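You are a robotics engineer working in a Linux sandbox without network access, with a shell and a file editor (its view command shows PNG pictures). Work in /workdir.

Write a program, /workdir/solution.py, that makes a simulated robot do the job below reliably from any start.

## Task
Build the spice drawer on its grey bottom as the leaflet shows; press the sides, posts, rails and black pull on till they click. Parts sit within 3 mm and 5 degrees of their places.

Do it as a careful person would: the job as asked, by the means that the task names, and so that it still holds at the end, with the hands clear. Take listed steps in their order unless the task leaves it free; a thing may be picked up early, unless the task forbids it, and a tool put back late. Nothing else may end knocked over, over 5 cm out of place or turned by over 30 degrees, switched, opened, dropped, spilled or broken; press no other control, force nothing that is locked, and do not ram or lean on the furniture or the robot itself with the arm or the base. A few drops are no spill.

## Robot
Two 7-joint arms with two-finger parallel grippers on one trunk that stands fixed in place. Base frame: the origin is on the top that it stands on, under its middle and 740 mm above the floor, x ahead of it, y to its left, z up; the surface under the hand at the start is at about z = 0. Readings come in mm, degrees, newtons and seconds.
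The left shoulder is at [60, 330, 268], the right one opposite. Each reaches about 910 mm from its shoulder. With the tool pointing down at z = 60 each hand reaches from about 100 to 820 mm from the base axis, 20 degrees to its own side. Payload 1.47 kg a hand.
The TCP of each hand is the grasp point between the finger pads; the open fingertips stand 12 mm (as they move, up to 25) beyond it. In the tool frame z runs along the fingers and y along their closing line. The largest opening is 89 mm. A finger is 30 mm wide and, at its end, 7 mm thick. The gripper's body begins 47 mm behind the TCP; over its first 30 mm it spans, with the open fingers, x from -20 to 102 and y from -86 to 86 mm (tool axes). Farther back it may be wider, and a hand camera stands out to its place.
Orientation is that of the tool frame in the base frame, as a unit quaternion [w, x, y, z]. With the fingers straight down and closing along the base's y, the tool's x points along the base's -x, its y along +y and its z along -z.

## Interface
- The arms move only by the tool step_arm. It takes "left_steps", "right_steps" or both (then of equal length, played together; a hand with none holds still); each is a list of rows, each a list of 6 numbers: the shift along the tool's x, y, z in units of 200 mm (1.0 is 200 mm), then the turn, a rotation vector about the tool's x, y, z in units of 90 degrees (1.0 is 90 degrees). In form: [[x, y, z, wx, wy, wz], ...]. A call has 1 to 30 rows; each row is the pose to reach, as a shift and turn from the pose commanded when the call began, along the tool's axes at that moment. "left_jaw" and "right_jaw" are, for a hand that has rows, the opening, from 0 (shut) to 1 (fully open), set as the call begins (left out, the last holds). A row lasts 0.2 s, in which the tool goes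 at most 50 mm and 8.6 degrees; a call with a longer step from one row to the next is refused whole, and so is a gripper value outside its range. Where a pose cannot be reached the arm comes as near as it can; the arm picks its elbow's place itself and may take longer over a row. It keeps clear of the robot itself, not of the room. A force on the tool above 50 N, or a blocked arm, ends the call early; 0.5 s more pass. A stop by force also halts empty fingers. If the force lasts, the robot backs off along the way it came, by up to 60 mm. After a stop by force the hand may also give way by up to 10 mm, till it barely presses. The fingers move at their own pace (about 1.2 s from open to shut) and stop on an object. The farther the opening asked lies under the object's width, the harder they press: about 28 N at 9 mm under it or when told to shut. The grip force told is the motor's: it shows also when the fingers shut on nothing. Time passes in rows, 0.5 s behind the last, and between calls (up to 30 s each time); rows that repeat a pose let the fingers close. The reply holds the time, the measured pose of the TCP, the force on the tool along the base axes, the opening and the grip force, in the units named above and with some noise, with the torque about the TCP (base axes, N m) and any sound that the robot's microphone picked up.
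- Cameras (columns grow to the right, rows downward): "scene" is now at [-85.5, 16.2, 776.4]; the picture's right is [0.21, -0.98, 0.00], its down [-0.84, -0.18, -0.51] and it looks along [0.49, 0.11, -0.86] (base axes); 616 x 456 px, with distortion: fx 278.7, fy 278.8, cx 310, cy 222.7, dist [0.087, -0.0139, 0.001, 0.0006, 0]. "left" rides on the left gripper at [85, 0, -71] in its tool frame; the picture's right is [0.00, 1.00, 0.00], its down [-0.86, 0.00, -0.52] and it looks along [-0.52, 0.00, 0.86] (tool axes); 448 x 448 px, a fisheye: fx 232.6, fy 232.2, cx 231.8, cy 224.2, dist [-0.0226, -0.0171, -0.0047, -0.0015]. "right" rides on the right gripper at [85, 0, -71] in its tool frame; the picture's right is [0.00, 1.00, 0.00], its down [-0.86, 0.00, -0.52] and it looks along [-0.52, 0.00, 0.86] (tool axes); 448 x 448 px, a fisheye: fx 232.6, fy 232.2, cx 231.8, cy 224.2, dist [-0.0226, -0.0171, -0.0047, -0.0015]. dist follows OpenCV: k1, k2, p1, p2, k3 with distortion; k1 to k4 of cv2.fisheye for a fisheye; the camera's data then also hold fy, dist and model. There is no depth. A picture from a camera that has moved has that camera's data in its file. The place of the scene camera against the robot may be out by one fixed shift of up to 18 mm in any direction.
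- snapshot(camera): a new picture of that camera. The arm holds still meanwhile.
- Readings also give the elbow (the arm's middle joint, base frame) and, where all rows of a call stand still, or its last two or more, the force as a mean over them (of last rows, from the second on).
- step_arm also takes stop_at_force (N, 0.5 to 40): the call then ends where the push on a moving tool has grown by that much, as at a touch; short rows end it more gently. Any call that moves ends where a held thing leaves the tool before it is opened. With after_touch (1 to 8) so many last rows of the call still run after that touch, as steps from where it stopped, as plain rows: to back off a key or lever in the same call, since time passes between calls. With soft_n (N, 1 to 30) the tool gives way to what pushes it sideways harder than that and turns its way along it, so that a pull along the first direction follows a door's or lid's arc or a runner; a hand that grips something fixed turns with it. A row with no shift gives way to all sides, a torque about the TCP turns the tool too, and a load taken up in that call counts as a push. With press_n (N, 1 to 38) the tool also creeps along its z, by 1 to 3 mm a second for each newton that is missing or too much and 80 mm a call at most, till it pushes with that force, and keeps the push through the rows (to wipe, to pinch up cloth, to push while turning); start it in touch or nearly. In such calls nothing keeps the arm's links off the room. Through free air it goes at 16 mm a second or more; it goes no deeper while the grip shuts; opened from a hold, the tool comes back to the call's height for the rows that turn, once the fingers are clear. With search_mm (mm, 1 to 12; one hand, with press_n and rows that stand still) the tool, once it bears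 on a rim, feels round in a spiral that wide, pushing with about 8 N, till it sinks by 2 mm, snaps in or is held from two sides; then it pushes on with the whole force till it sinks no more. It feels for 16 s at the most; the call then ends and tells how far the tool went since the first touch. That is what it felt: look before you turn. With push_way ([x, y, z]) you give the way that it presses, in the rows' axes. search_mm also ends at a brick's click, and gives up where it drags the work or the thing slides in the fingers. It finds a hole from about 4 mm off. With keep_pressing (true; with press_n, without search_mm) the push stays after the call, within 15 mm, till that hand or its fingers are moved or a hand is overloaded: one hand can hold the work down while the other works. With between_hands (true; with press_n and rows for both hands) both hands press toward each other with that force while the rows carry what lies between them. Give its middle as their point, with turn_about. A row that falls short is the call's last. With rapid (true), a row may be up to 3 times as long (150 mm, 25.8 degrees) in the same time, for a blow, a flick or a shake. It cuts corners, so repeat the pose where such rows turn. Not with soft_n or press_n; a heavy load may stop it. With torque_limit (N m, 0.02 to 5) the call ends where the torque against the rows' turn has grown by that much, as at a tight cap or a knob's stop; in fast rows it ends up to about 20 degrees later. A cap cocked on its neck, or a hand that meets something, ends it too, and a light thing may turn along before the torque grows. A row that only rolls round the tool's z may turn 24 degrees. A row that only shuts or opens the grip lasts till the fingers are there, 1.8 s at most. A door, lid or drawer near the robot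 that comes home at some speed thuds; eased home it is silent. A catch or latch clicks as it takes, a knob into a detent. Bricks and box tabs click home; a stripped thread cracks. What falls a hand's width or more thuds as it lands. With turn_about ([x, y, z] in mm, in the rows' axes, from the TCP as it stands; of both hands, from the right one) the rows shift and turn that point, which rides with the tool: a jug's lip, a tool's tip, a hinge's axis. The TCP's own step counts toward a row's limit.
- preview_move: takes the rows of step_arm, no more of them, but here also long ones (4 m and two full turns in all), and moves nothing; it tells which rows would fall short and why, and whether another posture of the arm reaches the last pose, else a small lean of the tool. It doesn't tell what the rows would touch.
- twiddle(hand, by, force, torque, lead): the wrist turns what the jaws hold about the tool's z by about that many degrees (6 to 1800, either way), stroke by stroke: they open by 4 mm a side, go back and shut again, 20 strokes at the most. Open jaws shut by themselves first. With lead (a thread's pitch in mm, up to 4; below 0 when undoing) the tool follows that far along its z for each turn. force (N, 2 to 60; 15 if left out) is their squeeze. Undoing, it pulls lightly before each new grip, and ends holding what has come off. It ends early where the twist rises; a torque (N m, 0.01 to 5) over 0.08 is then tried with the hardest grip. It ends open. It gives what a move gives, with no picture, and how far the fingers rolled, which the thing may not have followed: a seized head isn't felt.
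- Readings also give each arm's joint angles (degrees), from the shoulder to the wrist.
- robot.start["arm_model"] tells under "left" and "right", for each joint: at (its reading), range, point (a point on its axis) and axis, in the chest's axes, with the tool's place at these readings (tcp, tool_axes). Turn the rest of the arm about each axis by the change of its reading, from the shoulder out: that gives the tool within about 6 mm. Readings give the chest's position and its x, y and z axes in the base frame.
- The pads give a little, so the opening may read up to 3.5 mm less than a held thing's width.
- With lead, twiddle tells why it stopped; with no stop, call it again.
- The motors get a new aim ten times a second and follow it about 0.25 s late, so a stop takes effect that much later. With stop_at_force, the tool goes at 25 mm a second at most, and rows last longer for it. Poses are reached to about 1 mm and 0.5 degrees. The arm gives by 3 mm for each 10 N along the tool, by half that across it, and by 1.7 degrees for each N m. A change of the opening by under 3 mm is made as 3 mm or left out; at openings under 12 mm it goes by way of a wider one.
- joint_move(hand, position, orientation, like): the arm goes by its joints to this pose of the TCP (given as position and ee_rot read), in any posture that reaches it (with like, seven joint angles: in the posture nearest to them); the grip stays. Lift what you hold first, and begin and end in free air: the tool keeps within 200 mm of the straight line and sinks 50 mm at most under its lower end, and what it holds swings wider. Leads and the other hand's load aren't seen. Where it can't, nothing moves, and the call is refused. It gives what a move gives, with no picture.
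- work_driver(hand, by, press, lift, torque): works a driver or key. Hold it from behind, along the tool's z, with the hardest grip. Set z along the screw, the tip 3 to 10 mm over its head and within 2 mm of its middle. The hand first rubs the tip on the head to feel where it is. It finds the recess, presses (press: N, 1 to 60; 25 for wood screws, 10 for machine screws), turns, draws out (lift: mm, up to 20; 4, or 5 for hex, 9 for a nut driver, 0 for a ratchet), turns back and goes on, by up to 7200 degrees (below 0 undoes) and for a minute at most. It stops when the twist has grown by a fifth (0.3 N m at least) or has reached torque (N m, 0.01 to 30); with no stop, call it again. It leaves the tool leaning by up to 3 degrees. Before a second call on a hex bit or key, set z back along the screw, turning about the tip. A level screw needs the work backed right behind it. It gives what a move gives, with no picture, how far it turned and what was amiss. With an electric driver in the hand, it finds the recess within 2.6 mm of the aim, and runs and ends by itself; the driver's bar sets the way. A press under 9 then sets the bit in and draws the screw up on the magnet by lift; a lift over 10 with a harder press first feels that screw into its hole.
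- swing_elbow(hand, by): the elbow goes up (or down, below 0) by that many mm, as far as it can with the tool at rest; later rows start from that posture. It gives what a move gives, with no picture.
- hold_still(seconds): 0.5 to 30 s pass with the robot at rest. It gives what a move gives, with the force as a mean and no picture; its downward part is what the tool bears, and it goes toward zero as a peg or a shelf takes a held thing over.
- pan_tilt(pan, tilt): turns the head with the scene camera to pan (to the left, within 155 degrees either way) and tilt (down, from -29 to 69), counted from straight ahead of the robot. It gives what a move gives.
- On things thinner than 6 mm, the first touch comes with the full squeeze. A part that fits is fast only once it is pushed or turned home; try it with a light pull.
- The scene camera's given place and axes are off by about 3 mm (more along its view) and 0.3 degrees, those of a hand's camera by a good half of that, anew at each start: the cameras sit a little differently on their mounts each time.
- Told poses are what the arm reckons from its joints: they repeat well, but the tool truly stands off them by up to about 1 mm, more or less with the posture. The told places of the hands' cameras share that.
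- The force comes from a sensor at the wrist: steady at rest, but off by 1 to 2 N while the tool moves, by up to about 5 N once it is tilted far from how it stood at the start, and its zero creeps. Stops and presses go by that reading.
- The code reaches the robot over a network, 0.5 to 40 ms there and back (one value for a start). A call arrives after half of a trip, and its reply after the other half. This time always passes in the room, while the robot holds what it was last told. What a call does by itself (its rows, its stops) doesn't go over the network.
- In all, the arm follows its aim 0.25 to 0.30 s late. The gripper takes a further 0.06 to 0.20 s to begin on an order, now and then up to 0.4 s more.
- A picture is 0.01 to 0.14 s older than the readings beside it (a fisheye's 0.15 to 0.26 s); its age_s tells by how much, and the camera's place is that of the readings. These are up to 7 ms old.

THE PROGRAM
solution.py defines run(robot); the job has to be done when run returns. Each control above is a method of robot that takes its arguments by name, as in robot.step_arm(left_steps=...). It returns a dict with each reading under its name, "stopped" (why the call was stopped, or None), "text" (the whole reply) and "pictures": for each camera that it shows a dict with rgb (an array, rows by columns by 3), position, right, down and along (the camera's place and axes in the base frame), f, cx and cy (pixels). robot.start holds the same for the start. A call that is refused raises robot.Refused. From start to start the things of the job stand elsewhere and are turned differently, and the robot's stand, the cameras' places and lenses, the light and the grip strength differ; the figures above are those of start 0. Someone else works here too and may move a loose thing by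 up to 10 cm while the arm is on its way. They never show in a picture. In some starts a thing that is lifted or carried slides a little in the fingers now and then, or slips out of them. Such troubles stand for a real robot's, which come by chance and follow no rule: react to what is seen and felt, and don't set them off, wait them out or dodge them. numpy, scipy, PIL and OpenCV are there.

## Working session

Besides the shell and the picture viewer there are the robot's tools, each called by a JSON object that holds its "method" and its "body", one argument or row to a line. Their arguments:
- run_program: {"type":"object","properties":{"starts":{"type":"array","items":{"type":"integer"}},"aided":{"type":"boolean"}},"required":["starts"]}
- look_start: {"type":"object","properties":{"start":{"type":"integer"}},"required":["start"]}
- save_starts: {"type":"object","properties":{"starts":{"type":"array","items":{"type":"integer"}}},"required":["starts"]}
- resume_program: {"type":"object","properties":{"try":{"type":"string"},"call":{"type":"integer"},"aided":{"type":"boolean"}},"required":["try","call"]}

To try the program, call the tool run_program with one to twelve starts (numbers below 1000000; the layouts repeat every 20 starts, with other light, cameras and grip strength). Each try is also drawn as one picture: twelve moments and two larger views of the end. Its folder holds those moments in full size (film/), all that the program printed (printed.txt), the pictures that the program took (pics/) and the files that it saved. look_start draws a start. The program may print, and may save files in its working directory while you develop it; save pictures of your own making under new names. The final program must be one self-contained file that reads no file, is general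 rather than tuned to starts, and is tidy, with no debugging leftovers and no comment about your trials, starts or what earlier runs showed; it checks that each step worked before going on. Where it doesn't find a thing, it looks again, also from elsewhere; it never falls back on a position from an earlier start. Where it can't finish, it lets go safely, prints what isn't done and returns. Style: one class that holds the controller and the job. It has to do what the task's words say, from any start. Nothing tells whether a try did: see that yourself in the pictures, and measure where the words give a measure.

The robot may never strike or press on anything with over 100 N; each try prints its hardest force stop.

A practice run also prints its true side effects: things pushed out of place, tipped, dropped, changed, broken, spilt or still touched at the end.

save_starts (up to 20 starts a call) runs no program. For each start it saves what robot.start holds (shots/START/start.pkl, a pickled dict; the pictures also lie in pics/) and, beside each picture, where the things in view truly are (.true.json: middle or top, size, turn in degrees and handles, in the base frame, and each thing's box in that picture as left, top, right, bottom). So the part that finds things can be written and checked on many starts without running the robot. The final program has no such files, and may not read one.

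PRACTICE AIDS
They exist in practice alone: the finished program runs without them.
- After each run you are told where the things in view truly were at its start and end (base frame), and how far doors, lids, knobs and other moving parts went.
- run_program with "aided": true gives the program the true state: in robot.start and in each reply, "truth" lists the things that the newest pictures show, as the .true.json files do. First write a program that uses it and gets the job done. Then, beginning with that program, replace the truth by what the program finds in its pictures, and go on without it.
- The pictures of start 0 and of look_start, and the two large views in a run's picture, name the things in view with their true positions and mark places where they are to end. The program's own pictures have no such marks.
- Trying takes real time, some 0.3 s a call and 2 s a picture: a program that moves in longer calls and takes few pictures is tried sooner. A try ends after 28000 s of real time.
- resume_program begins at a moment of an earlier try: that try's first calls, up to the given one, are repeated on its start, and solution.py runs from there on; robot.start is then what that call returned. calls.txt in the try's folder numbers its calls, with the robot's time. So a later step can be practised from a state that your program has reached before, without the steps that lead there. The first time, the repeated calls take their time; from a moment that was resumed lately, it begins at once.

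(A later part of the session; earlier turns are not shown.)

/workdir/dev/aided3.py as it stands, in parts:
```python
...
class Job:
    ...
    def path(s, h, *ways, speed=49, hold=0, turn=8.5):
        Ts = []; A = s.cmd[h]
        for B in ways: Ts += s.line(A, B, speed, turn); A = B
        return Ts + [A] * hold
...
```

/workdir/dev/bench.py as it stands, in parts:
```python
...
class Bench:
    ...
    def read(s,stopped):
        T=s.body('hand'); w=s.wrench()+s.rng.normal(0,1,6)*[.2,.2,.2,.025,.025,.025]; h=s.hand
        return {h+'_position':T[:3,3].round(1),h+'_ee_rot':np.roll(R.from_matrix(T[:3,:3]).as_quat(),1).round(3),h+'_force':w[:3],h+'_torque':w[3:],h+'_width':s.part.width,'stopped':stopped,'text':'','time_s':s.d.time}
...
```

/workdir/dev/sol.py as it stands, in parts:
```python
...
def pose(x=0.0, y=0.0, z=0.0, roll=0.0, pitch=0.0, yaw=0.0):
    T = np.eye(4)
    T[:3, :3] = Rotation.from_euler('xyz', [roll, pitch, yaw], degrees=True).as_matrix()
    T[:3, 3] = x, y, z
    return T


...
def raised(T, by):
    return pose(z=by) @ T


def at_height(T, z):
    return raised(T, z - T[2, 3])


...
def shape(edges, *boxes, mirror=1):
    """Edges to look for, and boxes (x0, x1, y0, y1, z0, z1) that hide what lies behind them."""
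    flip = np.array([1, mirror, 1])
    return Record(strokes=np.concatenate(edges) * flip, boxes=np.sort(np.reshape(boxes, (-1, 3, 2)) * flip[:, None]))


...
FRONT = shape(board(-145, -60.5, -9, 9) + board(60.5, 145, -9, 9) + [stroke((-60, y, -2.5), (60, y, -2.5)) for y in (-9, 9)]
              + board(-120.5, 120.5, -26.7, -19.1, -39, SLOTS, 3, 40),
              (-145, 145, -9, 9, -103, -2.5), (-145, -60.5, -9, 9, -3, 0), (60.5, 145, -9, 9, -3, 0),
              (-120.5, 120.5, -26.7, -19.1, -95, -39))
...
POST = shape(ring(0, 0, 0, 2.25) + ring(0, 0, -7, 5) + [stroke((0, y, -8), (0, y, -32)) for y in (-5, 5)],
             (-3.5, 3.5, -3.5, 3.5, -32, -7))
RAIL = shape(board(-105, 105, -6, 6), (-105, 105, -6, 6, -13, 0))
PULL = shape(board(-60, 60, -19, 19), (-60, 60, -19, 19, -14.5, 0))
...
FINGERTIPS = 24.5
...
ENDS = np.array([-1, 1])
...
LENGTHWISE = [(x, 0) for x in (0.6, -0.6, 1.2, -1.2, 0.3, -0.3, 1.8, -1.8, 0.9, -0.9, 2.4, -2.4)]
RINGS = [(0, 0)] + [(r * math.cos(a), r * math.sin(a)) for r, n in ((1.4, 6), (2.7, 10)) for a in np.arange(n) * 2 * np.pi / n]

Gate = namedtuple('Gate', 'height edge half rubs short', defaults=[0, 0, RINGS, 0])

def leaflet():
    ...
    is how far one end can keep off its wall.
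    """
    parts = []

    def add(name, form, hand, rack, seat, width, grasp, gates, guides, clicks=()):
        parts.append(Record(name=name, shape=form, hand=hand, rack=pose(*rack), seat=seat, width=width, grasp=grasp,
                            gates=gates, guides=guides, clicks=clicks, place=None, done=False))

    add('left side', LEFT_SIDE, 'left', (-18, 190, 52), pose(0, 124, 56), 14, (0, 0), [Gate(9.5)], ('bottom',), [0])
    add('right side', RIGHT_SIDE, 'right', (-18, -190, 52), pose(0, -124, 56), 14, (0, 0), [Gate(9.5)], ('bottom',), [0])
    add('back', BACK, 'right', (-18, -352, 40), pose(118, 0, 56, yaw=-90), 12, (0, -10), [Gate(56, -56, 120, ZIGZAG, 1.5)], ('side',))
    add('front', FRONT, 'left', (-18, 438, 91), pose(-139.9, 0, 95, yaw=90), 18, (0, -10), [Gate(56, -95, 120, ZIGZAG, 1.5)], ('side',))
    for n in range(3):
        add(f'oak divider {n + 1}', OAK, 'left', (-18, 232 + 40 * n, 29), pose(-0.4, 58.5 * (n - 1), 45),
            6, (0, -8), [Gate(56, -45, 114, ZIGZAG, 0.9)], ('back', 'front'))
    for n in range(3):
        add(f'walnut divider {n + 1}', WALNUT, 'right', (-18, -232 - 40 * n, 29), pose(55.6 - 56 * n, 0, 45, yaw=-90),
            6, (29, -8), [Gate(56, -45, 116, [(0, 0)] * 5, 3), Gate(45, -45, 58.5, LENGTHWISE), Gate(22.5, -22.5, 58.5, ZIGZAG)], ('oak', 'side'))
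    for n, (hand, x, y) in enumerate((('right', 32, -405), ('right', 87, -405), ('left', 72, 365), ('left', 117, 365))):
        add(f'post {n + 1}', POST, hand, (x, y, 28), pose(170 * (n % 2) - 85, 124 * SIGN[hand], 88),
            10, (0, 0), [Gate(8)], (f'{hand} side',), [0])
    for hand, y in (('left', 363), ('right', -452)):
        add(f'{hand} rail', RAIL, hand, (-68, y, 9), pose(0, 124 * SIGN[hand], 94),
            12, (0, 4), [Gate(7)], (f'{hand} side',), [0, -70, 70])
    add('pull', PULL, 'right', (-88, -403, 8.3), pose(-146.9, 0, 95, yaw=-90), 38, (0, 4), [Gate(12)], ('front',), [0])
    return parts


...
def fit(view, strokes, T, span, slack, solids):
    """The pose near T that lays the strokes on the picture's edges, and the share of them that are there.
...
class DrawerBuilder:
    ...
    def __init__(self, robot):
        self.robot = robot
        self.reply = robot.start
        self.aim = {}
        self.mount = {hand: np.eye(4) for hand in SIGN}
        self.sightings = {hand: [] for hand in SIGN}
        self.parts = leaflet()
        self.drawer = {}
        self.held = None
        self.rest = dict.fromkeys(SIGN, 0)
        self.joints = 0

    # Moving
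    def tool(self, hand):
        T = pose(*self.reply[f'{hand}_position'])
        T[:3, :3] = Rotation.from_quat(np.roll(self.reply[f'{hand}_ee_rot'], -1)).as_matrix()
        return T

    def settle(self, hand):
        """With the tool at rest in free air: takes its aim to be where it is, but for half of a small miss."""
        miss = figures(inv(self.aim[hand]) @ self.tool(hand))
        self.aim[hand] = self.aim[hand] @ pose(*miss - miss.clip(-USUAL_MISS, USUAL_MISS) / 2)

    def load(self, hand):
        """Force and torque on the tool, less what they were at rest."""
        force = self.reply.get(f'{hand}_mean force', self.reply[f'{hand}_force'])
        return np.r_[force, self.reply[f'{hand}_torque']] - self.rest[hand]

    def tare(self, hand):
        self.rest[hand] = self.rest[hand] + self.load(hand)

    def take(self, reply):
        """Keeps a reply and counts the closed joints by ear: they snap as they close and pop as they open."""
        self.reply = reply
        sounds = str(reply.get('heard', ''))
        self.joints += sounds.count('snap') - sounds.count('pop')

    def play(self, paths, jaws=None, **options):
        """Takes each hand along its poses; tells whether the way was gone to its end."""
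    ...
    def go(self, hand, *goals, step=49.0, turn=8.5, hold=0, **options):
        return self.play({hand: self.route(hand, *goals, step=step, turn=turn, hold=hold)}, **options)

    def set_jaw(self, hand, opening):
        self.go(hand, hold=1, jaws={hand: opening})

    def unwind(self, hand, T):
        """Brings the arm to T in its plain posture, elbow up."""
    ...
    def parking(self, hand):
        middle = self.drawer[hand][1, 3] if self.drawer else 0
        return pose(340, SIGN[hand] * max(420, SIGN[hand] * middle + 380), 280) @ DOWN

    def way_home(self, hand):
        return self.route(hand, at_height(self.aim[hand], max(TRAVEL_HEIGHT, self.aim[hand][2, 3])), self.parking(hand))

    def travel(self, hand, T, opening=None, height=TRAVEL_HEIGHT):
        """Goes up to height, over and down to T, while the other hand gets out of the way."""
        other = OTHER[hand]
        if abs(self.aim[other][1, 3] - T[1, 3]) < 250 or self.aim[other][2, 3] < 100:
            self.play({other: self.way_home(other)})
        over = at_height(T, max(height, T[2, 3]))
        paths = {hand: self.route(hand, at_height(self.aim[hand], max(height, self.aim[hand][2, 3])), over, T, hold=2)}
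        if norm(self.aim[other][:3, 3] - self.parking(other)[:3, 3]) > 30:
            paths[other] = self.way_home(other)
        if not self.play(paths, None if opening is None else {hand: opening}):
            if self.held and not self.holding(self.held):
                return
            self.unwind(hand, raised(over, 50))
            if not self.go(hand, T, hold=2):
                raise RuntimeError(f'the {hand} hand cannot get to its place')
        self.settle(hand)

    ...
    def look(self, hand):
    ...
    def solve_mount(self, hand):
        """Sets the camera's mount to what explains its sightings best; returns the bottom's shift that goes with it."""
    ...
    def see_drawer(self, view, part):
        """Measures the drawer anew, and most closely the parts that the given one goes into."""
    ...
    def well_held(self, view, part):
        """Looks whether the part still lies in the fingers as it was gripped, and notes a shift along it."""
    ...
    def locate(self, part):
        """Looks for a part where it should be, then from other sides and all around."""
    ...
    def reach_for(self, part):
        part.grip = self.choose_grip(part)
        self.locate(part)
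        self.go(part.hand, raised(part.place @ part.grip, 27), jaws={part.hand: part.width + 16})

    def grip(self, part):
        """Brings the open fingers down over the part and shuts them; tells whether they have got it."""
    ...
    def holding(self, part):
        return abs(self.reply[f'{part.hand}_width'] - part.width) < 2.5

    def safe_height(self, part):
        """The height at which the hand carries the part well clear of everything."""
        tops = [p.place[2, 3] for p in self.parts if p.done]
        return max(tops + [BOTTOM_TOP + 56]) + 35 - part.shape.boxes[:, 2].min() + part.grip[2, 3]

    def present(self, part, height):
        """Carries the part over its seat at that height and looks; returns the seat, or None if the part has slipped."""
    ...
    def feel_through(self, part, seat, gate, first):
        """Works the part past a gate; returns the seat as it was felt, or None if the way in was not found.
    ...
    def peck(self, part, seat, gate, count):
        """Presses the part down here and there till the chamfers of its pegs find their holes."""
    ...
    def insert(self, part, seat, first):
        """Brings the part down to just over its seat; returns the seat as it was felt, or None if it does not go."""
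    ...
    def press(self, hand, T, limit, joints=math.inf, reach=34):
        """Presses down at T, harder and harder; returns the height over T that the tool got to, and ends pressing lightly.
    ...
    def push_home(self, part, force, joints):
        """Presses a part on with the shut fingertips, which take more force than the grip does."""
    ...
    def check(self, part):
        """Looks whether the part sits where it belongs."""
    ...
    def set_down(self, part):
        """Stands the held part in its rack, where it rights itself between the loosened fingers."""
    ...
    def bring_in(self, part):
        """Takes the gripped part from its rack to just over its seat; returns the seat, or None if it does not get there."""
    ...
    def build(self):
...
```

```bash
cd /workdir; sed -n 400,900p dev/sol.py
```

```text
            self.travel(hand, pose(x, y, 270) @ DOWN, FULL_OPENING)
            view = self.look(hand)
            fits = [fit(view, BOTTOM.strokes, T, (5, 5, 0, 0, 0, 2), (8, 8, 4, 0.3, 0.3, 3), [])
                    for T in sweep(view, BOTTOM, pose(x + 20, y, BOTTOM_TOP), 240, range(-30, 31, 3), 3.0)]
            best = max(fits, key=lambda f: f.score)
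            if best.score > 0.82 and len(best.strokes) > 0.6 * len(BOTTOM.strokes):
                self.drawer = dict.fromkeys(SIGN, at_height(levelled(best.pose), BOTTOM_TOP))
                return
        raise RuntimeError('the grey bottom is not to be seen')

    def calibrate(self, hand):
        """Finds how the camera sits on the hand, by looking at the bottom from two heights and both ways round.

        The arms do not quite agree on where things are, so each keeps its own place of the drawer.
        """
        drawer = self.drawer[hand]
        self.travel(hand, drawer @ pose(z=200) @ DOWN, FULL_OPENING)
        views = [self.look(hand)]
        low = drawer @ pose(z=120) @ DOWN
        for yaw in (-90, 90):
            self.go(hand, low, turned(low, yaw), turn=23, hold=2)
            views.append(self.look(hand))
        self.go(hand, low, turn=23)
        for reach in (7, 0):
            fits = [fit(view, BOTTOM.strokes, drawer, (reach, reach, reach / 2, 0, 0, 0), (5, 5, 4, 0.3, 0.3, 1), []) for view in views]
            self.sightings[hand] = [(view, f, drawer, False) for view, f in zip(views, fits) if f.score > 0.5]
            if len(self.sightings[hand]) < len(views):
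                raise RuntimeError(f'the {hand} camera does not make out the bottom')
            drawer = drawer @ self.solve_mount(hand)
        self.drawer[hand] = drawer

    def solve_mount(self, hand):
        """Sets the camera's mount to what explains its sightings best; returns the bottom's shift that goes with it."""
        def misses(x):
            errors = [x[:6] * [0.3, 0.3, 0.3, 8, 8, 8], x[9:]]
            for view, f, T, in_hand in self.sightings[hand]:
                T = T @ (pose(x[9], 0, x[10]) if in_hand else pose(x[6], x[7], yaw=x[8]))
                uv = project(view, moved(T, f.strokes[:, 3]), view.told @ pose(*x[:6]))
                errors.append(((uv - f.seen) * f.normal).sum(1) * np.sqrt(f.trust))
            return np.concatenate(errors)

        x = least_squares(misses, np.zeros(11), loss='soft_l1').x
        self.mount[hand] = pose(*x[:6])
        for view, *_ in self.sightings[hand]:
            view.eye = view.told @ self.mount[hand]
        return pose(x[6], x[7], yaw=x[8])

    def built(self, names=('',)):
        """The edges of the bottom and of the parts that are in, as far as their names match."""
        pieces = [('bottom', BOTTOM.strokes)] + [(p.name, moved(p.seat, p.shape.strokes)) for p in self.parts if p.done]
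        return np.concatenate([strokes for name, strokes in pieces if any(n in name for n in names)])

    def see_drawer(self, view, part):
        """Measures the drawer anew, and most closely the parts that the given one goes into."""
        solids = self.solids(view)
        whole = fit(view, self.built(), self.drawer[view.hand], (3, 3, 0, 0, 0, 0.6), (2, 2, 0.6, 0.05, 0.05, 0.4), solids)
        if whole.score < 0.5:
            return None
        self.drawer[view.hand] = at_height(levelled(whole.pose), BOTTOM_TOP)
        close = fit(view, self.built(part.guides), whole.pose, [0] * 6, (0.4, 0.4, 0.1, 0, 0, 0.08), solids)
        return levelled((close if close.score > 0.5 else whole).pose @ part.seat)

    def well_held(self, view, part):
        """Looks whether the part still lies in the fingers as it was gripped, and notes a shift along it."""
        def attempt(sink, tilt, span, slack):
            T = view.tool @ pose(z=PAD_MIDDLE + sink, pitch=tilt) @ pose(z=-PAD_MIDDLE) @ inv(part.grip)
            return fit(view, part.shape.strokes, T, span, slack, [(T, part.shape.boxes)])

        if not self.holding(part):
            return False
        kept = attempt(0, 0, (2, 1.5, 0, 0, 0, 0), (1.5, 0.7, 0.3, 0, 0.1, 0.2))
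        slid = max((attempt(sink, tilt, (10, 1, 3, 0, 1.5, 0), (8, 0.7, 3, 0, 2, 0.2)) for sink in (0, 6, 12) for tilt in (-3, 0, 3)),
                   key=lambda f: f.score)
        if part.shape is POST:
            return True
        if slid.score > kept.score + 0.15:
            x, _, z, _, pitch, _ = figures(part.grip @ inv(view.tool) @ slid.pose)
            part.grip = pose(-x) @ part.grip
            return abs(z) < 2 and abs(pitch) < 1
        if len(self.sightings[view.hand]) == 3 and kept.score > 0.6:
            self.sightings[view.hand].append((view, kept, view.tool @ inv(part.grip), True))
            self.solve_mount(view.hand)
        return kept.score > 0.45

    def locate(self, part):
        """Looks for a part where it should be, then from other sides and all around."""
        for x, y, z, yaw in ((-60 * (part.shape is POST), 0, 70, 8), (-25, 0, 95, -12), (20, 0, 140, 15)):
            over = turned(pose(x, y, z) @ part.place @ part.grip, yaw)
            self.travel(part.hand, over, part.width + (16 if z < 100 else FULL_OPENING))
            view = self.look(part.hand)
            spin = 0 if part.shape is POST else 1
            guesses = [part.place] if z < 100 else sweep(view, part.shape, part.place, 110, range(-30 * spin, 31 * spin + 1, 2), 1.5)
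            best = max((fit(view, part.shape.strokes, T, (5, 3, 0, 0, 0, spin), (3, 2, 0.5, 0, 0, spin),
                            self.solids(view, part) + [(T, part.shape.boxes)]) for T in guesses), key=lambda f: f.score)
            if best.score > 0.6:
                part.place = levelled(best.pose)
                return
        raise RuntimeError(f'the {part.name} is not to be found')

    # Handling

    def seat(self, part):
        return self.drawer[part.hand] @ part.seat

    def choose_grip(self, part):
        """The tool's pose on the part: upright, or leaning where the arm would else be folded too tightly."""
        def room(T):
            return norm((T[:3, 3] - 247 * T[:3, 2])[:2] - SHOULDER[part.hand])

        grips = [pose(part.grasp[0], 0, part.grasp[1] + 0.26 * abs(lean), pitch=lean) @ DOWN for lean in (0, 8, -8, 15, -15)]
        return max(grips, key=lambda G: min(228, room(part.place @ G), room(self.seat(part) @ G)))

    def reach_for(self, part):
        part.grip = self.choose_grip(part)
        self.locate(part)
        self.go(part.hand, raised(part.place @ part.grip, 27), jaws={part.hand: part.width + 16})

    def grip(self, part):
        """Brings the open fingers down over the part and shuts them; tells whether they have got it."""
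        hand = part.hand
        part.grip = self.choose_grip(part)
        T = part.place @ part.grip
        if self.go(hand, T, step=5, stop_at_force=8):
            self.set_jaw(hand, 0)
        self.held = part if self.holding(part) else None
        if self.held:
            slip = figures(inv(part.place) @ pose(*self.tool(hand)[:3, 3] - T[:3, 3]) @ part.place)
            part.grip = pose(slip[0], 0, slip[2]) @ part.grip
        else:
            self.set_jaw(hand, part.width + 16)
            self.go(hand, raised(T, 40))
        return self.held is part

    def holding(self, part):
        return abs(self.reply[f'{part.hand}_width'] - part.width) < 2.5

    def safe_height(self, part):
        """The height at which the hand carries the part well clear of everything."""
        tops = [p.place[2, 3] for p in self.parts if p.done]
        return max(tops + [BOTTOM_TOP + 56]) + 35 - part.shape.boxes[:, 2].min() + part.grip[2, 3]

    def present(self, part, height):
        """Carries the part over its seat at that height and looks; returns the seat, or None if the part has slipped."""
        hand = part.hand
        aside = 20 if part.seat[1, 3] < -100 or part.shape is FRONT else -20
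        for shift, rise, yaw in ((aside, 26, 6), (-aside / 2, 45, -8), (aside, 80, 12)):
            rise += part.gates[0].height + 8 * (part.shape is FRONT)
            self.travel(hand, turned(raised(self.seat(part) @ pose(y=shift) @ part.grip, rise), yaw), height=height)
            height = 0
            view = self.look(hand)
            if not self.well_held(view, part):
                return None
            seat = self.see_drawer(view, part)
            if seat is not None:
                return seat
        raise RuntimeError('the drawer is not to be made out')

    def feel(self, part, seat, gate, ends):
        """Puts the two ends of the part's leading edge at these offsets from the gate; returns the forces on them."""
        hand = part.hand
        _, yaw, rise = np.degrees((ends[1] - ends[0]) / (2 * gate.half))
        edge = seat @ pose(*ends.mean(0) + (0, 0, gate.height + gate.edge), pitch=-rise, yaw=yaw)
        self.go(hand, edge @ pose(z=-gate.edge) @ part.grip)
        load = self.load(hand)
        torque = (1000 * load[3:] + np.cross(self.aim[hand][:3, 3] - edge[:3, 3], load[:3])) @ edge[:3, :3]
        return load[:3] @ edge[:3, :3] / 2 + np.outer((-1, 1), (0, torque[2], -torque[1])) / (2 * gate.half)

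    def note_bearing(self, part, seat, gate, x):
        """The part bears on the gate's rim at x. If it seems to be elsewhere, it has turned or slid in the pads."""
        point = moved(inv(seat) @ self.tool(part.hand) @ inv(part.grip), np.array([x, 0, gate.edge]))
        lever = x - part.grip[0, 3]
        share = (gate.height + gate.edge - point[2]) / (lever ** 2 + 50 ** 2)
        part.grip = part.grip @ pose(z=PAD_MIDDLE + share * 50 ** 2, pitch=-math.degrees(share * lever)) @ pose(z=-PAD_MIDDLE)

    def lower(self, part, seat, gate, ends, lead, creep=0):
        """Takes the lead ends 3 mm into the gate, rubbing them about on its rim for as long as they bear.

        The part gives way to what guides it. With each rub it also creeps endwise, till it meets a wall.
        """
        give = np.array([0.25, 0.2 + gate.half / 300, 0.15 + gate.half / 200])
        start, rubs, step = ends.mean(0), iter(gate.rubs), 2.2
        ends[lead, 1:] = start[1], -1.1
        while True:
            forces = self.feel(part, seat, gate, ends)
            _, across, up = forces[lead].sum(0)
            ends[:, 0] += give[0] * forces[:, 0].sum()
            ends[:, 1] += give[1] * (forces[:, 1] - forces[:, 1].clip(-0.25, 0.25))
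            if up > max(0.7 / give[2], abs(across)):
                rub = next(rubs, None)
                if rub is None:
                    return False
                self.note_bearing(part, seat, gate, np.clip(forces[lead, 2] @ ENDS[lead] / up, -1, 1) * gate.half)
                ends[:, 0] = start[0] + rub[0] if rub[0] else np.clip(ends[:, 0] + creep, -3, 3)
                ends[lead, 1:], step = (start[1] + rub[1], -1.1), 1.1
            elif ends[lead[0], 2] > -3:
                ends[lead, 2] -= step
            else:
                return True

    def feel_through(self, part, seat, gate, first):
        """Works the part past a gate; returns the seat as it was felt, or None if the way in was not found.

        Between two walls, the first end goes in short of its wall and is then slid toward it to make room for the other.
        """
        outward = ENDS[first]
        ends = np.array([[-outward * gate.short, 0, 6.0]] * 2)
        if not self.lower(part, seat, gate, ends, [first] if gate.short else [0, 1]):
            return None
        if gate.short:
            ends[:, 0] = outward * 0.1
            if not self.lower(part, seat, gate, ends, [1 - first], outward * 0.45):
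                return None
            ends[:, 0] -= np.clip(ends[:, 0], *sorted((0, outward * 0.5)))
        return seat @ pose(*ends.mean(0)[:2], yaw=math.degrees(ENDS @ ends[:, 1] / (2 * gate.half)))

    def peck(self, part, seat, gate, count):
        """Presses the part down here and there till the chamfers of its pegs find their holes."""
        hand = part.hand
        for rub in gate.rubs[:count]:
            T = seat @ pose(*rub, gate.height) @ part.grip
            self.go(hand, raised(self.aim[hand], max(0, T[2, 3] + 1.5 - self.aim[hand][2, 3])), raised(T, 1.5))
            if self.press(hand, T, 10, reach=5) < -3:
                return pose(*(self.tool(hand) - seat @ part.grip)[:2, 3]) @ seat
        return None

    def insert(self, part, seat, first):
        """Brings the part down to just over its seat; returns the seat as it was felt, or None if it does not go."""
        hand, gate = part.hand, part.gates[0]
        clear = raised(seat @ pose(y=2.5 * (part.shape is FRONT)) @ part.grip, gate.height)
        self.go(hand, raised(clear, 20), hold=2)
        self.settle(hand)
        if not self.go(hand, raised(clear, 4), step=4, hold=2, stop_at_force=5):
            return None
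        self.settle(hand)
        self.tare(hand)
        if part.clicks:
            return self.peck(part, seat, gate, 7 if first else None)
        for gate, below in zip(part.gates, [g.height for g in part.gates[1:]] + [0]):
            seat = self.feel_through(part, seat, gate, first)
            if seat is None or not self.go(hand, raised(seat @ part.grip, below + 2.5), step=5, stop_at_force=9):
                return None
        return seat

    def press(self, hand, T, limit, joints=math.inf, reach=34):
        """Presses down at T, harder and harder; returns the height over T that the tool got to, and ends pressing lightly.

        It stops at the force limit, a step after that many joints are closed, at the reach, or when the grip slips.
        The arm gives outward as it presses, so it is aimed inward by as much.
        """
        inward = SHOULDER[hand] - T[:2, 3]
        inward *= 0.19 / norm(inward)
        trim, force, depth = np.zeros(2), 0.0, -0.5
        while force < limit - 1 and (depth < reach or force > 3):
            more = min(4 + force, 7, limit - force)
            limit = limit if self.joints < joints else 0
            depth += more / 1.9
            if not self.go(hand, pose(*inward * (force + more * min(1, 0.3 + force / 3)) + trim, -depth) @ T, step=1.9):
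                break
            load = self.load(hand)
            if force > 12 and load[2] < force + 0.2 * more - 0.5 or depth > 34:
                break
            trim, force = trim + 0.08 * load[:2], max(load[2], 0.0)
        height = self.tool(hand)[2, 3]
        if force > 5:
            self.go(hand, pose(*inward * 4 + trim / 2) @ at_height(T, height - 2), step=4)
        return height - T[2, 3]

    def push_home(self, part, force, joints):
        """Presses a part on with the shut fingertips, which take more force than the grip does."""
        hand = part.hand
        lean = pose(*-part.grip[:3, 3]) @ part.grip
        tips = pose(z=FINGERTIPS + 15 * abs(lean[2, 0])) @ lean
        self.set_jaw(hand, 0)
        for x in part.clicks:
            T = part.place @ pose(x, 7 if part.shape is PULL else 0) @ tips
            self.go(hand, raised(T, 10), raised(T, 4), hold=2)
            self.settle(hand)
            self.tare(hand)
            self.press(hand, T, force, joints)
            self.go(hand, raised(T, 10))
            if self.joints >= joints:
                return

    def refasten(self, last):
        """Presses on what has not clicked or has sprung open again, beginning with the last part."""
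        fastened = [part for part in self.parts if part.done and part.clicks]
        railed = [part.hand for part in fastened if part.shape is RAIL]
        bare = [part for part in fastened if part.shape is RAIL or part.shape is PULL or part.hand not in railed]
        for force, part in itertools.product((30, 45, 45), sorted(bare, key=lambda p: (p is not last, p.hand != last.hand))):
            if self.joints < len(fastened):
                self.travel(part.hand, raised(self.seat(part) @ part.grip, 40), height=TRAVEL_HEIGHT - 20)
                self.push_home(part, 45 if part is last else force, len(fastened))
        return self.joints >= len(fastened)

    def check(self, part):
        """Looks whether the part sits where it belongs."""
        for rise, yaw in ((75, 8), (110, -10)):
            self.travel(part.hand, turned(raised(self.seat(part) @ part.grip, rise), yaw), part.width + 14, height=0)
            view = self.look(part.hand)
            seat = self.see_drawer(view, part)
            if seat is not None:
                f = fit(view, part.shape.strokes, seat, (2, 2, 0, 0, 0, 0), (1.5, 1.5, 1, 0, 0.5, 0.4), self.solids(view))
                if f.score > 0.5 and norm(f.pose[:3, 3] - seat[:3, 3]) < 3:
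                    return True
        return False

    def set_down(self, part):
        """Stands the held part in its rack, where it rights itself between the loosened fingers."""
        hand = part.hand
        T = part.place @ part.grip
        near = norm((self.aim[hand] - T)[:2, 3]) < 30
        self.travel(hand, raised(T, 25 if near else 60), height=0 if near else self.safe_height(part) + 25)
        self.go(hand, raised(T, -10), step=5, stop_at_force=9)
        self.set_jaw(hand, part.width + 6)
        self.settle(hand)

    def bring_in(self, part):
        """Takes the gripped part from its rack to just over its seat; returns the seat, or None if it does not get there."""
        hand = part.hand
        self.go(hand, raised(self.aim[hand], 16), step=8)
        if not self.well_held(self.look(hand), part):
            return None
        for first, height in ((1, self.safe_height(part)), (0, 0)):
            seen = self.present(part, height)
            if seen is None:
                return None
            seat = self.insert(part, seen, first)
            if seat is not None:
                return seat
            self.go(hand, at_height(self.aim[hand], (seen @ part.grip)[2, 3] + part.gates[0].height + 24), step=8)
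        return None

    def fit_part(self, part):
        hand = part.hand
        for _ in range(6):
            if self.held and self.holding(part):
                self.set_down(part)
            else:
                self.held = None
                self.reach_for(part)
            seat = self.bring_in(part) if self.grip(part) else None
            if seat is not None:
                break
        else:
            raise RuntimeError(f'the {part.name} does not go in')
        self.go(hand, raised(seat @ part.grip, 1.5))
        self.press(hand, raised(seat @ part.grip, 0.5), *((25, self.joints + 1) if part.clicks else (5,)))
        self.set_jaw(hand, part.width + 14)
        self.held, part.place, part.done = None, seat, True
        self.go(hand, raised(self.aim[hand], 40))
        if not (self.refasten(part) and self.check(part)):
            part.done = False
            raise RuntimeError(f'the {part.name} does not sit right')
        print(f'{part.name}: in')

    def build(self):
        for hand in SIGN:
            self.unwind(hand, self.parking(hand))
        self.find_bottom()
        for hand in ('right', 'left'):
            self.calibrate(hand)
        for part in self.parts:
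            part.place = self.drawer[part.hand] @ part.rack
        for part in self.parts:
            self.fit_part(part)

    def run(self):
        try:
            self.build()
        except (RuntimeError, self.robot.Refused) as trouble:
            print(f'Stopped: {trouble}.')
            if self.held:
                self.set_down(self.held)
                self.set_jaw(self.held.hand, self.held.width + 16)
        self.play({hand: self.way_home(hand) for hand in self.aim})
        missing = [part.name for part in self.parts if not part.done]
        print('Not done: ' + ', '.join(missing) if missing else 'The drawer is built.')


def run(robot):
    DrawerBuilder(robot).run()
```

```bash
cd /workdir; cat dev/rec.py; cat dev/lg.sh; cat dev/state.py; cat dev/x2.py; cat dev/pics.py
```

```text
# ---- development only
import pickle, sys, time
np.set_printoptions(precision=2, suppress=True, linewidth=170)
_LOG = open('dev.txt', 'w')
def say(*a): print(*a, file=_LOG, flush=True)
class Rec:
    def __init__(s, r): s.r = r; s.start = r.start; s.Refused = r.Refused; s.f = open('rec.pkl', 'wb'); pickle.dump(r.start, s.f); s.n = 0; s.truth = None
    def __getattr__(s, name):
        def call(**kw):
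            out = getattr(s.r, name)(**kw); s.n += 1
            pickle.dump((name, kw, out), s.f); s.f.flush()
            if out.get('truth'): s.truth = out['truth']
            if out.get('heard'): say('      heard', out['heard'], out.get('time_s'))
            if out.get('stopped'): say('      STOP', out['stopped'])
            if 'out of reach' in out.get('text', ''): say('      SHORT', [l for l in out['text'].split('\n') if 'out of reach' in l])
            return out
        return call
_fit = fit
def fit(view, strokes, T, span, slack, solids):
    f = _fit(view, strokes, T, span, slack, solids)
    who = sys._getframe(1).f_code.co_name
    if who not in ('<listcomp>', 'attempt', 'find_bottom', 'calibrate'): say('   fit', who, figures(inv(T) @ f.pose), '%.2f' % f.score, len(getattr(f, 'hits', ())))
    return f
class Lost(Exception): pass
class Dev(DrawerBuilder):
    def go(s, hand, *a, **k):
        ok = super().go(hand, *a, **k)
        fr = sys._getframe(1); who = fr.f_code.co_name; l = fr.f_locals
        if who == 'press' and 'height' not in l: say('     #%d press' % s.robot.n, (s.tool(hand) - l['T'])[:3, 3].round(1), s.load(hand)[:3].round(1))
        if who == 'insert': say('     #%d insert' % s.robot.n, 'err', figures(s.held.grip @ inv(s.aim[hand]) @ s.tool(hand) @ inv(s.held.grip)), s.load(hand)[:3].round(1))
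        return ok
    def feel(s, part, seat, gate, ends):
        o = super().feel(part, seat, gate, ends)
        M = inv(seat) @ s.tool(part.hand) @ inv(part.grip)
        e = moved(M, np.array([[-gate.half, 0, gate.edge], [gate.half, 0, gate.edge]])) - [[-gate.half, 0, gate.edge + gate.height], [gate.half, 0, gate.edge + gate.height]]
        f = lambda a: ' '.join('%4.1f' % v for v in a)
        say('     #%d g%g aim' % (s.robot.n, gate.height), f(np.delete(ends.T.ravel(), 1)), '| is', f(np.delete(e.T.ravel(), 1)), '| F', f(np.r_[o[:, 0].sum(), o.T.ravel()[2:]]))
        return o
    def fit_part(s, part):
        say(part.name, s.reply['time_s'], '#%d' % s.robot.n); 
        try: super().fit_part(part)
        except Lost:
            say('LOST', part.name, '#%d' % s.robot.n); h = part.hand; s.held = None; p = s.tool(h)[:3, 3]
            for dx, dy in ((0, 0), (-40, 90 * SIGN[h])):
                s.travel(h, pose(330 + dx, p[1] + dy, 230) @ DOWN, FULL_OPENING); s.look(h)
                say('   survey #%d' % s.robot.n, [(t['name'], t['centre'], t['yaw'], t['tilt']) for t in s.robot.truth if t['name'].split()[-1] in part.name and (part.shape not in (OAK, WALNUT) or t['name'][:3] == part.name[:3])])
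        if STOP_AFTER == part.name: raise RuntimeError('dev stop')
    def solve_mount(s, hand):
        r = super().solve_mount(hand); say('   mount', hand, figures(s.mount[hand]), ); return r
    def insert(s, part, seat, first=0):
        r = super().insert(part, seat, first); say('   felt', None if r is None else figures(inv(seat) @ r), 'grip', figures(part.grip @ DOWN)); return r
    def well_held(s, view, part):
        N = view.tool @ inv(part.grip); got = {}
        def tr(fr, ev, arg):
            if ev == 'return' and fr.f_code.co_name == 'well_held': got.update(fr.f_locals)
        sys.setprofile(tr); ok = super().well_held(view, part); sys.setprofile(None)
        if 'slid' in got: say('   held #%d' % s.robot.n, ok, 'kept %.2f' % got['kept'].score, figures(inv(N) @ got['kept'].pose)[:2], 'slid %.2f' % got['slid'].score, figures(inv(N) @ got['slid'].pose)[[0, 2, 4]])
        else: say('   held: LOST')
        if s.robot.truth:
            t = min(s.robot.truth, key=lambda t: norm(np.array(t['centre']) - N[:3, 3] + (0, 0, 20)))
            say('   TRUE', t['name'], moved(inv(N), np.array(t['centre'], float)).round(1), 'tilt', t.get('tilt'), 'size', t['size'], 'z', t.get('foot_top_z'))
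        if 'slid' not in got and s.robot.truth: raise Lost
        return ok
    def set_down(s, part):
        say('   SET DOWN #%d' % s.robot.n); super().set_down(part)
    def push_home(s, part, *a):
        say('   push_home', part.name); return super().push_home(part, *a)
STOP_AFTER = None
def run(robot):
    Dev(Rec(robot)).run()
def resumed(robot):
    b = Dev(Rec(robot)); d = pickle.load(open('/workdir/dev/state.pkl', 'rb'))
    for p, q in zip(b.parts, d.pop('parts')): p.__dict__.update(q)
    held = d.pop('held'); b.held = next((p for p in b.parts if p.name == held), None); b.__dict__.update(d)
    return b
#!/bin/bash
# dev/lg.sh RUN FROM [TO]
sed -n "/^$2/,/^${3:-zzz}/p" /workdir/runs/$1/dev.txt | sed -E 's/ +/ /g; s/\[ /[/g; s/ \]/]/g; s/-0\. /0 /g; s/ 0\. / 0 /g; s/; the commanded.*//; s/np.float64//g' | cut -c1-170
"""python dev/state.py RUN N : the builder's state after call N of a run -> dev/state.pkl"""
import sys, pickle; sys.path.insert(0,'/workdir/dev')
from replay import *
class Halt(Exception): pass
def state(run,n):
    m=module(f'/workdir/runs/{run}/solution.py'); r=Fake(run)
    class B(m.DrawerBuilder):
        def take(s,reply):
            super().take(reply)
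            if r.n>=n: raise Halt
    b=B(r)
    try: b.build()
    except Halt: pass
    assert r.n==n,r.n
    return m,b
if __name__=='__main__':
    m,b=state(sys.argv[1],int(sys.argv[2]))
    d={k:v for k,v in b.__dict__.items() if k not in('robot','parts','held','reply')}
    d['parts']=[{k:v for k,v in p.__dict__.items() if k in('place','done','grip')} for p in b.parts]; d['held']=None if b.held is None else b.held.name
    pickle.dump(d,open('/workdir/dev/state.pkl','wb'))
def run(robot):
    b = resumed(robot); h = 'right'; side = b.parts[1]; t0 = b.joints
    def rep(tag, T): say('  ', tag, (b.tool(h)[:3, 3] - T[:3, 3]).round(1), 'F', b.load(h)[:3].round(1))
    def press(x=0, limit=18, release='base', yaw=0, bias=(0, 0), rock=(), part=side):
        say('--', x, limit, release, yaw, bias, rock)
        T = turned(part.place @ pose(x, 0, z=FINGERTIPS) @ DOWN, yaw)
        b.go(h, at_height(b.aim[h], max(b.aim[h][2, 3], T[2, 3] + 25)), raised(T, 25), raised(T, 4), hold=3, jaws={h: 0}); b.settle(h); b.tare(h)
        inward = SHOULDER[h] - T[:2, 3]; inward *= 0.19 / norm(inward)
        at = lambda f: pose(*(inward + np.array(bias) / 6.7) * f, -0.5 - f / 1.9) @ T
        b.go(h, T, at(limit), step=2, hold=1); rep('press', T)
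        for r in rock: b.go(h, pose(*r) @ at(limit), hold=1); rep('rock', T)
        if rock: b.go(h, at(limit))
        if release == 'openup': b.play({h: [at(limit)] * 2 + line(at(limit), at(0), limit / 1.9 / 3.5)}, jaws={h: 89})
        elif release == 'fast': b.go(h, at(-20))
        else: b.go(h, at(4), step=4); rep('base', T)
        b.go(h, raised(b.aim[h], 25), hold=4); say('   => J', b.joints)
    def knock(way):
        say('-- knock', way)
        T = side.place @ pose(0, 14 * way, z=FINGERTIPS - 5) @ DOWN
        b.go(h, raised(b.aim[h], 5), pose(0, 3 * way, 25) @ T, hold=3, jaws={h: 0}); b.go(h, pose(0, 3 * way) @ T, pose(0, 1.5 * way) @ T, hold=2); b.settle(h); b.tare(h)
        for d in (-1, -2.6): b.go(h, pose(0, d * way) @ T); rep('push', T)
        b.go(h, pose(0, 3 * way) @ T, pose(0, 3 * way, 25) @ T)
    for i in range(4): press()
    b.travel(h, raised(side.place @ DOWN, 90), 60); b.look(h)
"""python dev/pics.py RUN COLS SCALE n... : sheet of the snapshots at these calls -> v/a.png"""
import sys; sys.path.insert(0,'/workdir/dev')
import cam, cv2
from replay import *
s,c=load(sys.argv[1]); ims=[]
for n in map(int,sys.argv[4:]):
    p=list(c[n-1][2]['pictures'].values())[0]; im=np.ascontiguousarray(np.asarray(p['rgb'])[...,::-1])
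    im=(255*(im/255.)**0.75).astype(np.uint8)
    im=cv2.resize(im,None,fx=float(sys.argv[3]),fy=float(sys.argv[3]),interpolation=cv2.INTER_CUBIC); cv2.putText(im,str(n),(5,20),0,.7,(0,255,255),2); ims.append(im)
cam.sheet(ims,int(sys.argv[2]),'a')
```

```bash
cd /workdir; cp dev/sol.py dev/sol_v4.py; ls runs | tail -15; cat dev/replay.py; python - <<'E'
import sys; sys.path.insert(0,'/workdir/dev')
from replay import *
import numpy as np
for run in ('018_start40','018_start24'):
    s,c=load(run)
    print(run,len(c))
    for i,(n,k,o) in enumerate(c):
        if n=='step_arm' and i%45==0: print(i,np.round(o['left_joint angles']).astype(int),int(o['left_elbow'][2]),np.round(o['right_joint angles']).astype(int),int(o['right_elbow'][2]))
E
```

```text
015_start22
016_start23
017_start23
018_start24
018_start28
018_start32
018_start33
018_start37
018_start40
019_start33
020_start33
021_start33
022_start33
023_start33
024_start28
import pickle, sys, numpy as np, importlib.util, os
def load(run):
    f=open(f'/workdir/runs/{run}/rec.pkl','rb'); start=pickle.load(f); calls=[]
    while True:
        try: calls.append(pickle.load(f))
        except EOFError: break
    return start,calls
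def module(path):
    src=open(path).read().split('# ---- development only')[0]
    import types; m=types.ModuleType('m'); exec(src,m.__dict__); return m
class Fake:
    class Refused(Exception): pass
    def __init__(s,run): s.start,s.calls=load(run); s.n=0; s.hook=None
    def __getattr__(s,name):
        def call(**kw):
            nm,k,out=s.calls[s.n]; assert nm==name,(nm,name,s.n); s.n+=1
            if s.hook: s.hook(s.n,nm,k,out)
            return out
        return call
018_start40 687
45 [-20 -30  -9 136  -5  74 -26] 548 [ -6 -13  47 139  12  50  24] 562
90 [-20 -30 -10 136  -5  74 -26] 548 [ 16  42  42  84 -29  65 152] 460
135 [-15 -67  58 156  51  81  96] 409 [-19 -37   1 140   0  76 -18] 534
180 [-58 -37  99 137  51  50   4] 497 [-20 -36   1 141   1  76 -18] 535
225 [-54 -31  84 150  47  44  -9] 522 [-20 -36   1 141   1  76 -18] 535
270 [-58 -32  21 136  12  75 -42] 542 [-15  11  62 130 -13  46  56] 550
315 [-56 -32  20 136  11  75 -42] 543 [-82 -33 131 114  34  48 120] 494
360 [-56 -32  20 136  11  75 -41] 542 [-93 -15 151 121  10  47 141] 538
405 [-56 -32  20 136  11  75 -41] 542 [-70  13 125 140 -14  47  65] 560
450 [-56 -32  20 136  11  75 -41] 542 [-20  31  68 112 -34  60  63] 508
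495 [-25 -54  48 166  42  64 -13] 467 [-120   68  134  136  -43  100   29] 410
540 [-57  18  37 130 -18  37  -7] 535 [-120   68  134  136  -43  100   29] 410
585 [-54 -16  25 165  13  30 -41] 563 [-120   68  134  136  -43  100   29] 410
630 [-52 -31  17 136   9  74 -40] 546 [-119   64  106  167  -69   68   47] 406
018_start24 901
45 [ -2  -7  33 150   6  36  26] 563 [-18 -37   1 141   0  76 -18] 533
90 [-11 -37  -5 140  -3  76 -15] 533 [  2  28  43 105 -22  55 143] 508
135 [-18 -50  76 145  55  65 109] 465 [-18 -36   0 141   0  76 -18] 534
180 [-30 -37   9 141   6  76 -24] 533 [ -4  -7  40 144   7  41  30] 564
270 [-13 -13  45 148  14  42  20] 561 [-18 -37   0 141   0  76 -18] 533
315 [-22 -37   3 141   2  76 -20] 534 [ -9  -6  24 157   4  28  10] 564
360 [-22 -37   3 141   2  76 -20] 534 [-34 -21  83 137  30  48 118] 544
405 [-22 -37   3 141   2  76 -20] 534 [ 12 -23  34 156  18  45  31] 554
450 [-22 -37   3 141   2  76 -20] 534 [ 12   3  18 129  -2  47  31] 558
495 [  2 -32  39 159  26  50  18] 537 [ -5 -37 -10 141  -6  76 -11] 531
540 [ -3   0  28 132   0  48  25] 561 [ -5 -37 -10 141  -6  76 -11] 531
585 [ -5 -14  36 147  12  45  22] 563 [ -5 -37 -10 141  -6  76 -11] 531
630 [-18 -37   0 141   0  76 -18] 533 [ 13 -11  22 142   6  48  32] 565
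675 [-18 -37   0 141   0  76 -17] 533 [-12 -31  72 138  36  57 126] 528
720 [ -3 -17  33 146  12  49  21] 561 [-22 -37   4 141   2  76 -20] 534
765 [-20 -37   2 141   1  76 -19] 534 [-21 -43  60 148  42  64   9] 498
810 [-14  -3  39 133   2  49  24] 562 [-48 -40  23 140  15  78 -33] 523
855 [-23 -37   4 141   3  76 -21] 533 [-64 -24  90 128  29  56   8] 536
900 [-28 -38   8 141   5  76 -23] 532 [-48 -41  23 140  15  78 -34] 522
```

View /workdir/start0/pics/000_scene.png

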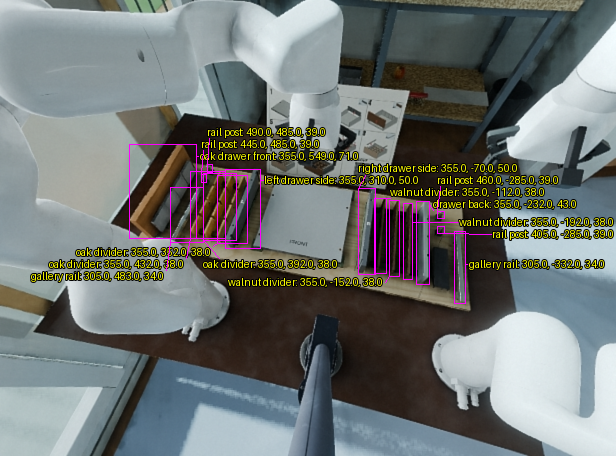

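```bash
cd /workdir; python - <<'E'
import re
p='dev/sol.py'; s=open(p).read()
def rep(a,b,n=1):
    global s
    assert s.count(a)==n,(a,s.count(a))
    s=s.replace(a,b)
def between(a,b,new):
    global s
    i=s.index(a); j=s.index(b,i)
    s=s[:i]+new+s[j:]

rep("""Gate = namedtuple(""","""SLANTS = [(0, 0), (0.15, 0), (0, 0.12), (0.15, -0.12), (-0.12, 0)]

Gate = namedtuple(""")
rep("clicks=clicks, place=None, done=False))","clicks=clicks, presses=0, place=None, done=False))")
rep("[Gate(9.5)], ('bottom',), [0])","[Gate(9.5)], ('bottom',), [0, -45, 45, 130])",2)
rep("38, (0, 4), [Gate(12)], ('front',), [0])","38, (0, 4),\n        [Gate(14.5, rubs=RINGS[:1] + LENGTHWISE[:4] + RINGS[1:])], ('front',), [0])")
rep("""        self.joints = 0
""","""        self.snaps = 0
        self.joints = 0
""")
rep("""        self.joints += sounds.count('snap') - sounds.count('pop')
""","""        self.snaps += sounds.count('snap')
        self.joints += sounds.count('snap') - sounds.count('pop')
""")
rep("""    def travel(self, hand, T,""","""    def straighten(self, hand):
        \"\"\"Undoes the twist that the upper arm gathers as it works.\"\"\"
        if abs(self.reply[f'{hand}_joint angles'][2]) > 45:
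            self.play({hand: self.way_home(hand)})
            self.unwind(hand, self.parking(hand))

    def travel(self, hand, T,""")
between("    def well_held(self","    def locate(self",'''    def calibrate_on(self, part):
        """A part between the pads shows where they are in the picture, which the bottom alone cannot."""
        view = self.look(part.hand)
        T = view.tool @ inv(part.grip)
        f = fit(view, part.shape.strokes, T, (2, 1.5, 0, 0, 0, 0), (1.5, 0.7, 0.3, 0, 0.1, 0.2), [(T, part.shape.boxes)])
        if f.score > 0.6:
            self.sightings[view.hand].append((view, f, T, True))
            self.solve_mount(view.hand)

''')
rep("""        return abs(self.reply[f'{part.hand}_width'] - part.width) < 2.5
""","""        return (2 if part.shape is POST else part.width - 2.5) < self.reply[f'{part.hand}_width'] < part.width + 2.5
""")
rep("returns the seat, or None if the part has slipped.","returns the seat, or None if the part has slipped out.")
rep("""            view = self.look(hand)
            if not self.well_held(view, part):
                return None
            seat = self.see_drawer(view, part)
""","""            if not self.holding(part):
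                return None
            seat = self.see_drawer(self.look(hand), part)
""")
between("    def peck(self","    def press(self",'''    def peck(self, part, seat, gate, count):
        """Presses the part down here and there till the chamfers of its pegs find their holes."""
        hand, snaps = part.hand, self.snaps
        for rub in gate.rubs[:count]:
            T = seat @ pose(*rub, gate.height) @ part.grip
            self.go(hand, raised(self.aim[hand], max(0, T[2, 3] + 1.5 - self.aim[hand][2, 3])), raised(T, 1.5))
            if norm(self.load(hand)[:3]) > 4 or not self.holding(part):
                break
            if self.press(hand, T, 10, reach=gate.height / 2 + 1) < -0.35 * gate.height or self.snaps > snaps:
                return pose(*(self.tool(hand) - seat @ part.grip)[:2, 3]) @ seat
        return None

    def sound(self, part, seat, first):
        """Lowers the part step by step just beside its way in. If it has slid down in the pads, it touches early."""
        hand = part.hand
        T = seat @ pose(-3 * ENDS[first], 2.5 * (part.shape is FRONT), part.gates[0].height) @ part.grip
        self.go(hand, raised(T, 21), hold=2)
        self.settle(hand)
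        self.tare(hand)
        for height in np.linspace(18, 3, 7):
            self.go(hand, raised(T, height))
            force = self.load(hand)[2]
            if force > 0.9:
                slid = self.tool(hand)[2, 3] - T[2, 3] + 0.2 * force
                part.grip = raised(part.grip, slid)
                self.go(hand, raised(T, slid + 4), hold=1)
                break
        self.settle(hand)
        self.tare(hand)

    def insert(self, part, seat, first):
        """Brings the part down to just over its seat; returns the seat as it was felt, or None if it does not go."""
        self.sound(part, seat, first)
        if part.clicks:
            return self.peck(part, seat, part.gates[0], 7 if first else None)
        for gate, below in zip(part.gates, [g.height for g in part.gates[1:]] + [0]):
            seat = self.feel_through(part, seat, gate, first) if self.holding(part) else None
            if seat is None or not self.go(part.hand, raised(seat @ part.grip, below + 2.5), step=5, stop_at_force=9):
                return None
        return seat

''')
rep("def press(self, hand, T, limit, joints=math.inf, reach=34):","def press(self, hand, T, limit, snaps=math.inf, reach=16, slant=(0, 0)):")
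rep("a step after that many joints are closed, at the reach","a step after that many snaps, at the reach")
rep("""        inward *= 0.19 / norm(inward)
""","""        inward = inward * 0.19 / norm(inward) + np.array(slant) / 6.7
""")
rep("limit = limit if self.joints < joints else 0","limit = limit if self.snaps < snaps else 0")
rep("or depth > 34:","or depth > reach + limit / 1.9 + 4:")
rep("trim, force = trim + 0.08 * load[:2], max(load[2], 0.0)","trim, force = trim + 0.08 * (load[:2] + np.array(slant) * load[2]) * (not any(slant)), max(load[2], 0.0)")
between("    def push_home(self","    def check(self",'''    def push_home(self, part, force):
        """Presses a part on with the shut fingertips, which take more force than the grip does.

        For as long as it snaps and springs open again, it is pressed at other spots and slants.
        """
        hand = part.hand
        lean = pose(*-part.grip[:3, 3]) @ part.grip
        tips = pose(z=FINGERTIPS + 15 * abs(lean[2, 0]) + 5) @ lean
        covered = any(p.done and p.shape is RAIL and p.guides == (part.name,) for p in self.parts)
        spots = part.clicks[-1:] if covered else part.clicks
        for _ in range(8):
            T = part.place @ pose(spots[part.presses % len(spots)], 7 if part.shape is PULL else 0) @ tips
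            joints, snaps = self.joints, self.snaps
            near = norm((self.aim[hand] - T)[:2, 3]) < 10
            self.travel(hand, raised(T, 4), 0, height=0 if near else self.drawer[hand][2, 3] + 135)
            self.tare(hand)
            self.press(hand, T, force, snaps + 1, slant=SLANTS[part.presses % len(SLANTS)])
            self.go(hand, raised(T, 6), hold=2)
            part.presses += self.joints <= joints
            if self.joints > joints or self.snaps == snaps:
                return

    def fasten(self, wanted, suspects):
        """Presses on the suspects, in turn and harder each time round, till that many joints are closed."""
        for force, part in itertools.product((22, 32, 45), suspects):
            if self.joints < wanted:
                self.push_home(part, force)
        return self.joints >= wanted

    def fasten_all(self):
        """Work on the drawer can spring its joints open again, those of the sides most easily."""
        fastened = [part for part in self.parts if part.done and part.clicks]
        railed = [part.hand for part in fastened if part.shape is RAIL]
        return self.fasten(len(fastened), [part for part in fastened if part.shape is not POST or part.hand not in railed])

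''')
between("    def bring_in(self","    def build(self",'''    def bring_in(self, part):
        """Takes the gripped part from its rack to just over its seat; returns the seat, or None if it does not get there."""
        hand = part.hand
        self.go(hand, raised(self.aim[hand], 16), step=8)
        if len(self.sightings[hand]) == 3 and self.holding(part):
            self.calibrate_on(part)
        for first, height in ((1, self.safe_height(part)), (0, 0), (1, 0)):
            seen = self.present(part, height) if self.holding(part) else None
            if seen is None:
                return None
            seat = self.insert(part, seen, first)
            if seat is not None:
                return seat
            self.go(hand, at_height(self.aim[hand], (seen @ part.grip)[2, 3] + part.gates[0].height + 24), step=8)
        return None

    def fit_part(self, part):
        hand = part.hand
        self.straighten(hand)
        for _ in range(4):
            if self.held and self.holding(part):
                self.set_down(part)
            else:
                self.held = None
                self.reach_for(part)
            seat = self.bring_in(part) if self.grip(part) else None
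            if seat is not None:
                break
        else:
            raise RuntimeError(f'the {part.name} does not go in')
        wanted = self.joints + bool(part.clicks)
        force = 5 if not part.clicks else 12 if part.shape in (RAIL, PULL) else 25
        self.go(hand, raised(seat @ part.grip, 1.5))
        self.press(hand, raised(seat @ part.grip, 0.5), force, self.snaps + 1)
        self.set_jaw(hand, part.width + 14)
        self.held, part.place, part.done = None, seat, True
        self.go(hand, raised(self.aim[hand], 40))
        if not self.check(part):
            part.done = False
            raise RuntimeError(f'the {part.name} does not sit right')
        if part.clicks:
            self.fasten(wanted, [part])
        print(f'{part.name}: in')

''')
rep("""        for part in self.parts:
            self.fit_part(part)
""","""        for part in self.parts:
            self.fit_part(part)
            if part.name in ('right side', 'post 4', 'pull'):
                self.fasten_all()
""")
open(p,'w').write(s)
E
grep -n "def shape" -A 5 dev/sol.py
```

```text
85:def shape(edges, *boxes, mirror=1):
86-    """Edges to look for, and boxes (x0, x1, y0, y1, z0, z1) that hide what lies behind them."""
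87-    flip = np.array([1, mirror, 1])
88-    return Record(strokes=np.concatenate(edges) * flip, boxes=np.sort(np.reshape(boxes, (-1, 3, 2)) * flip[:, None]))
89-
90-
```

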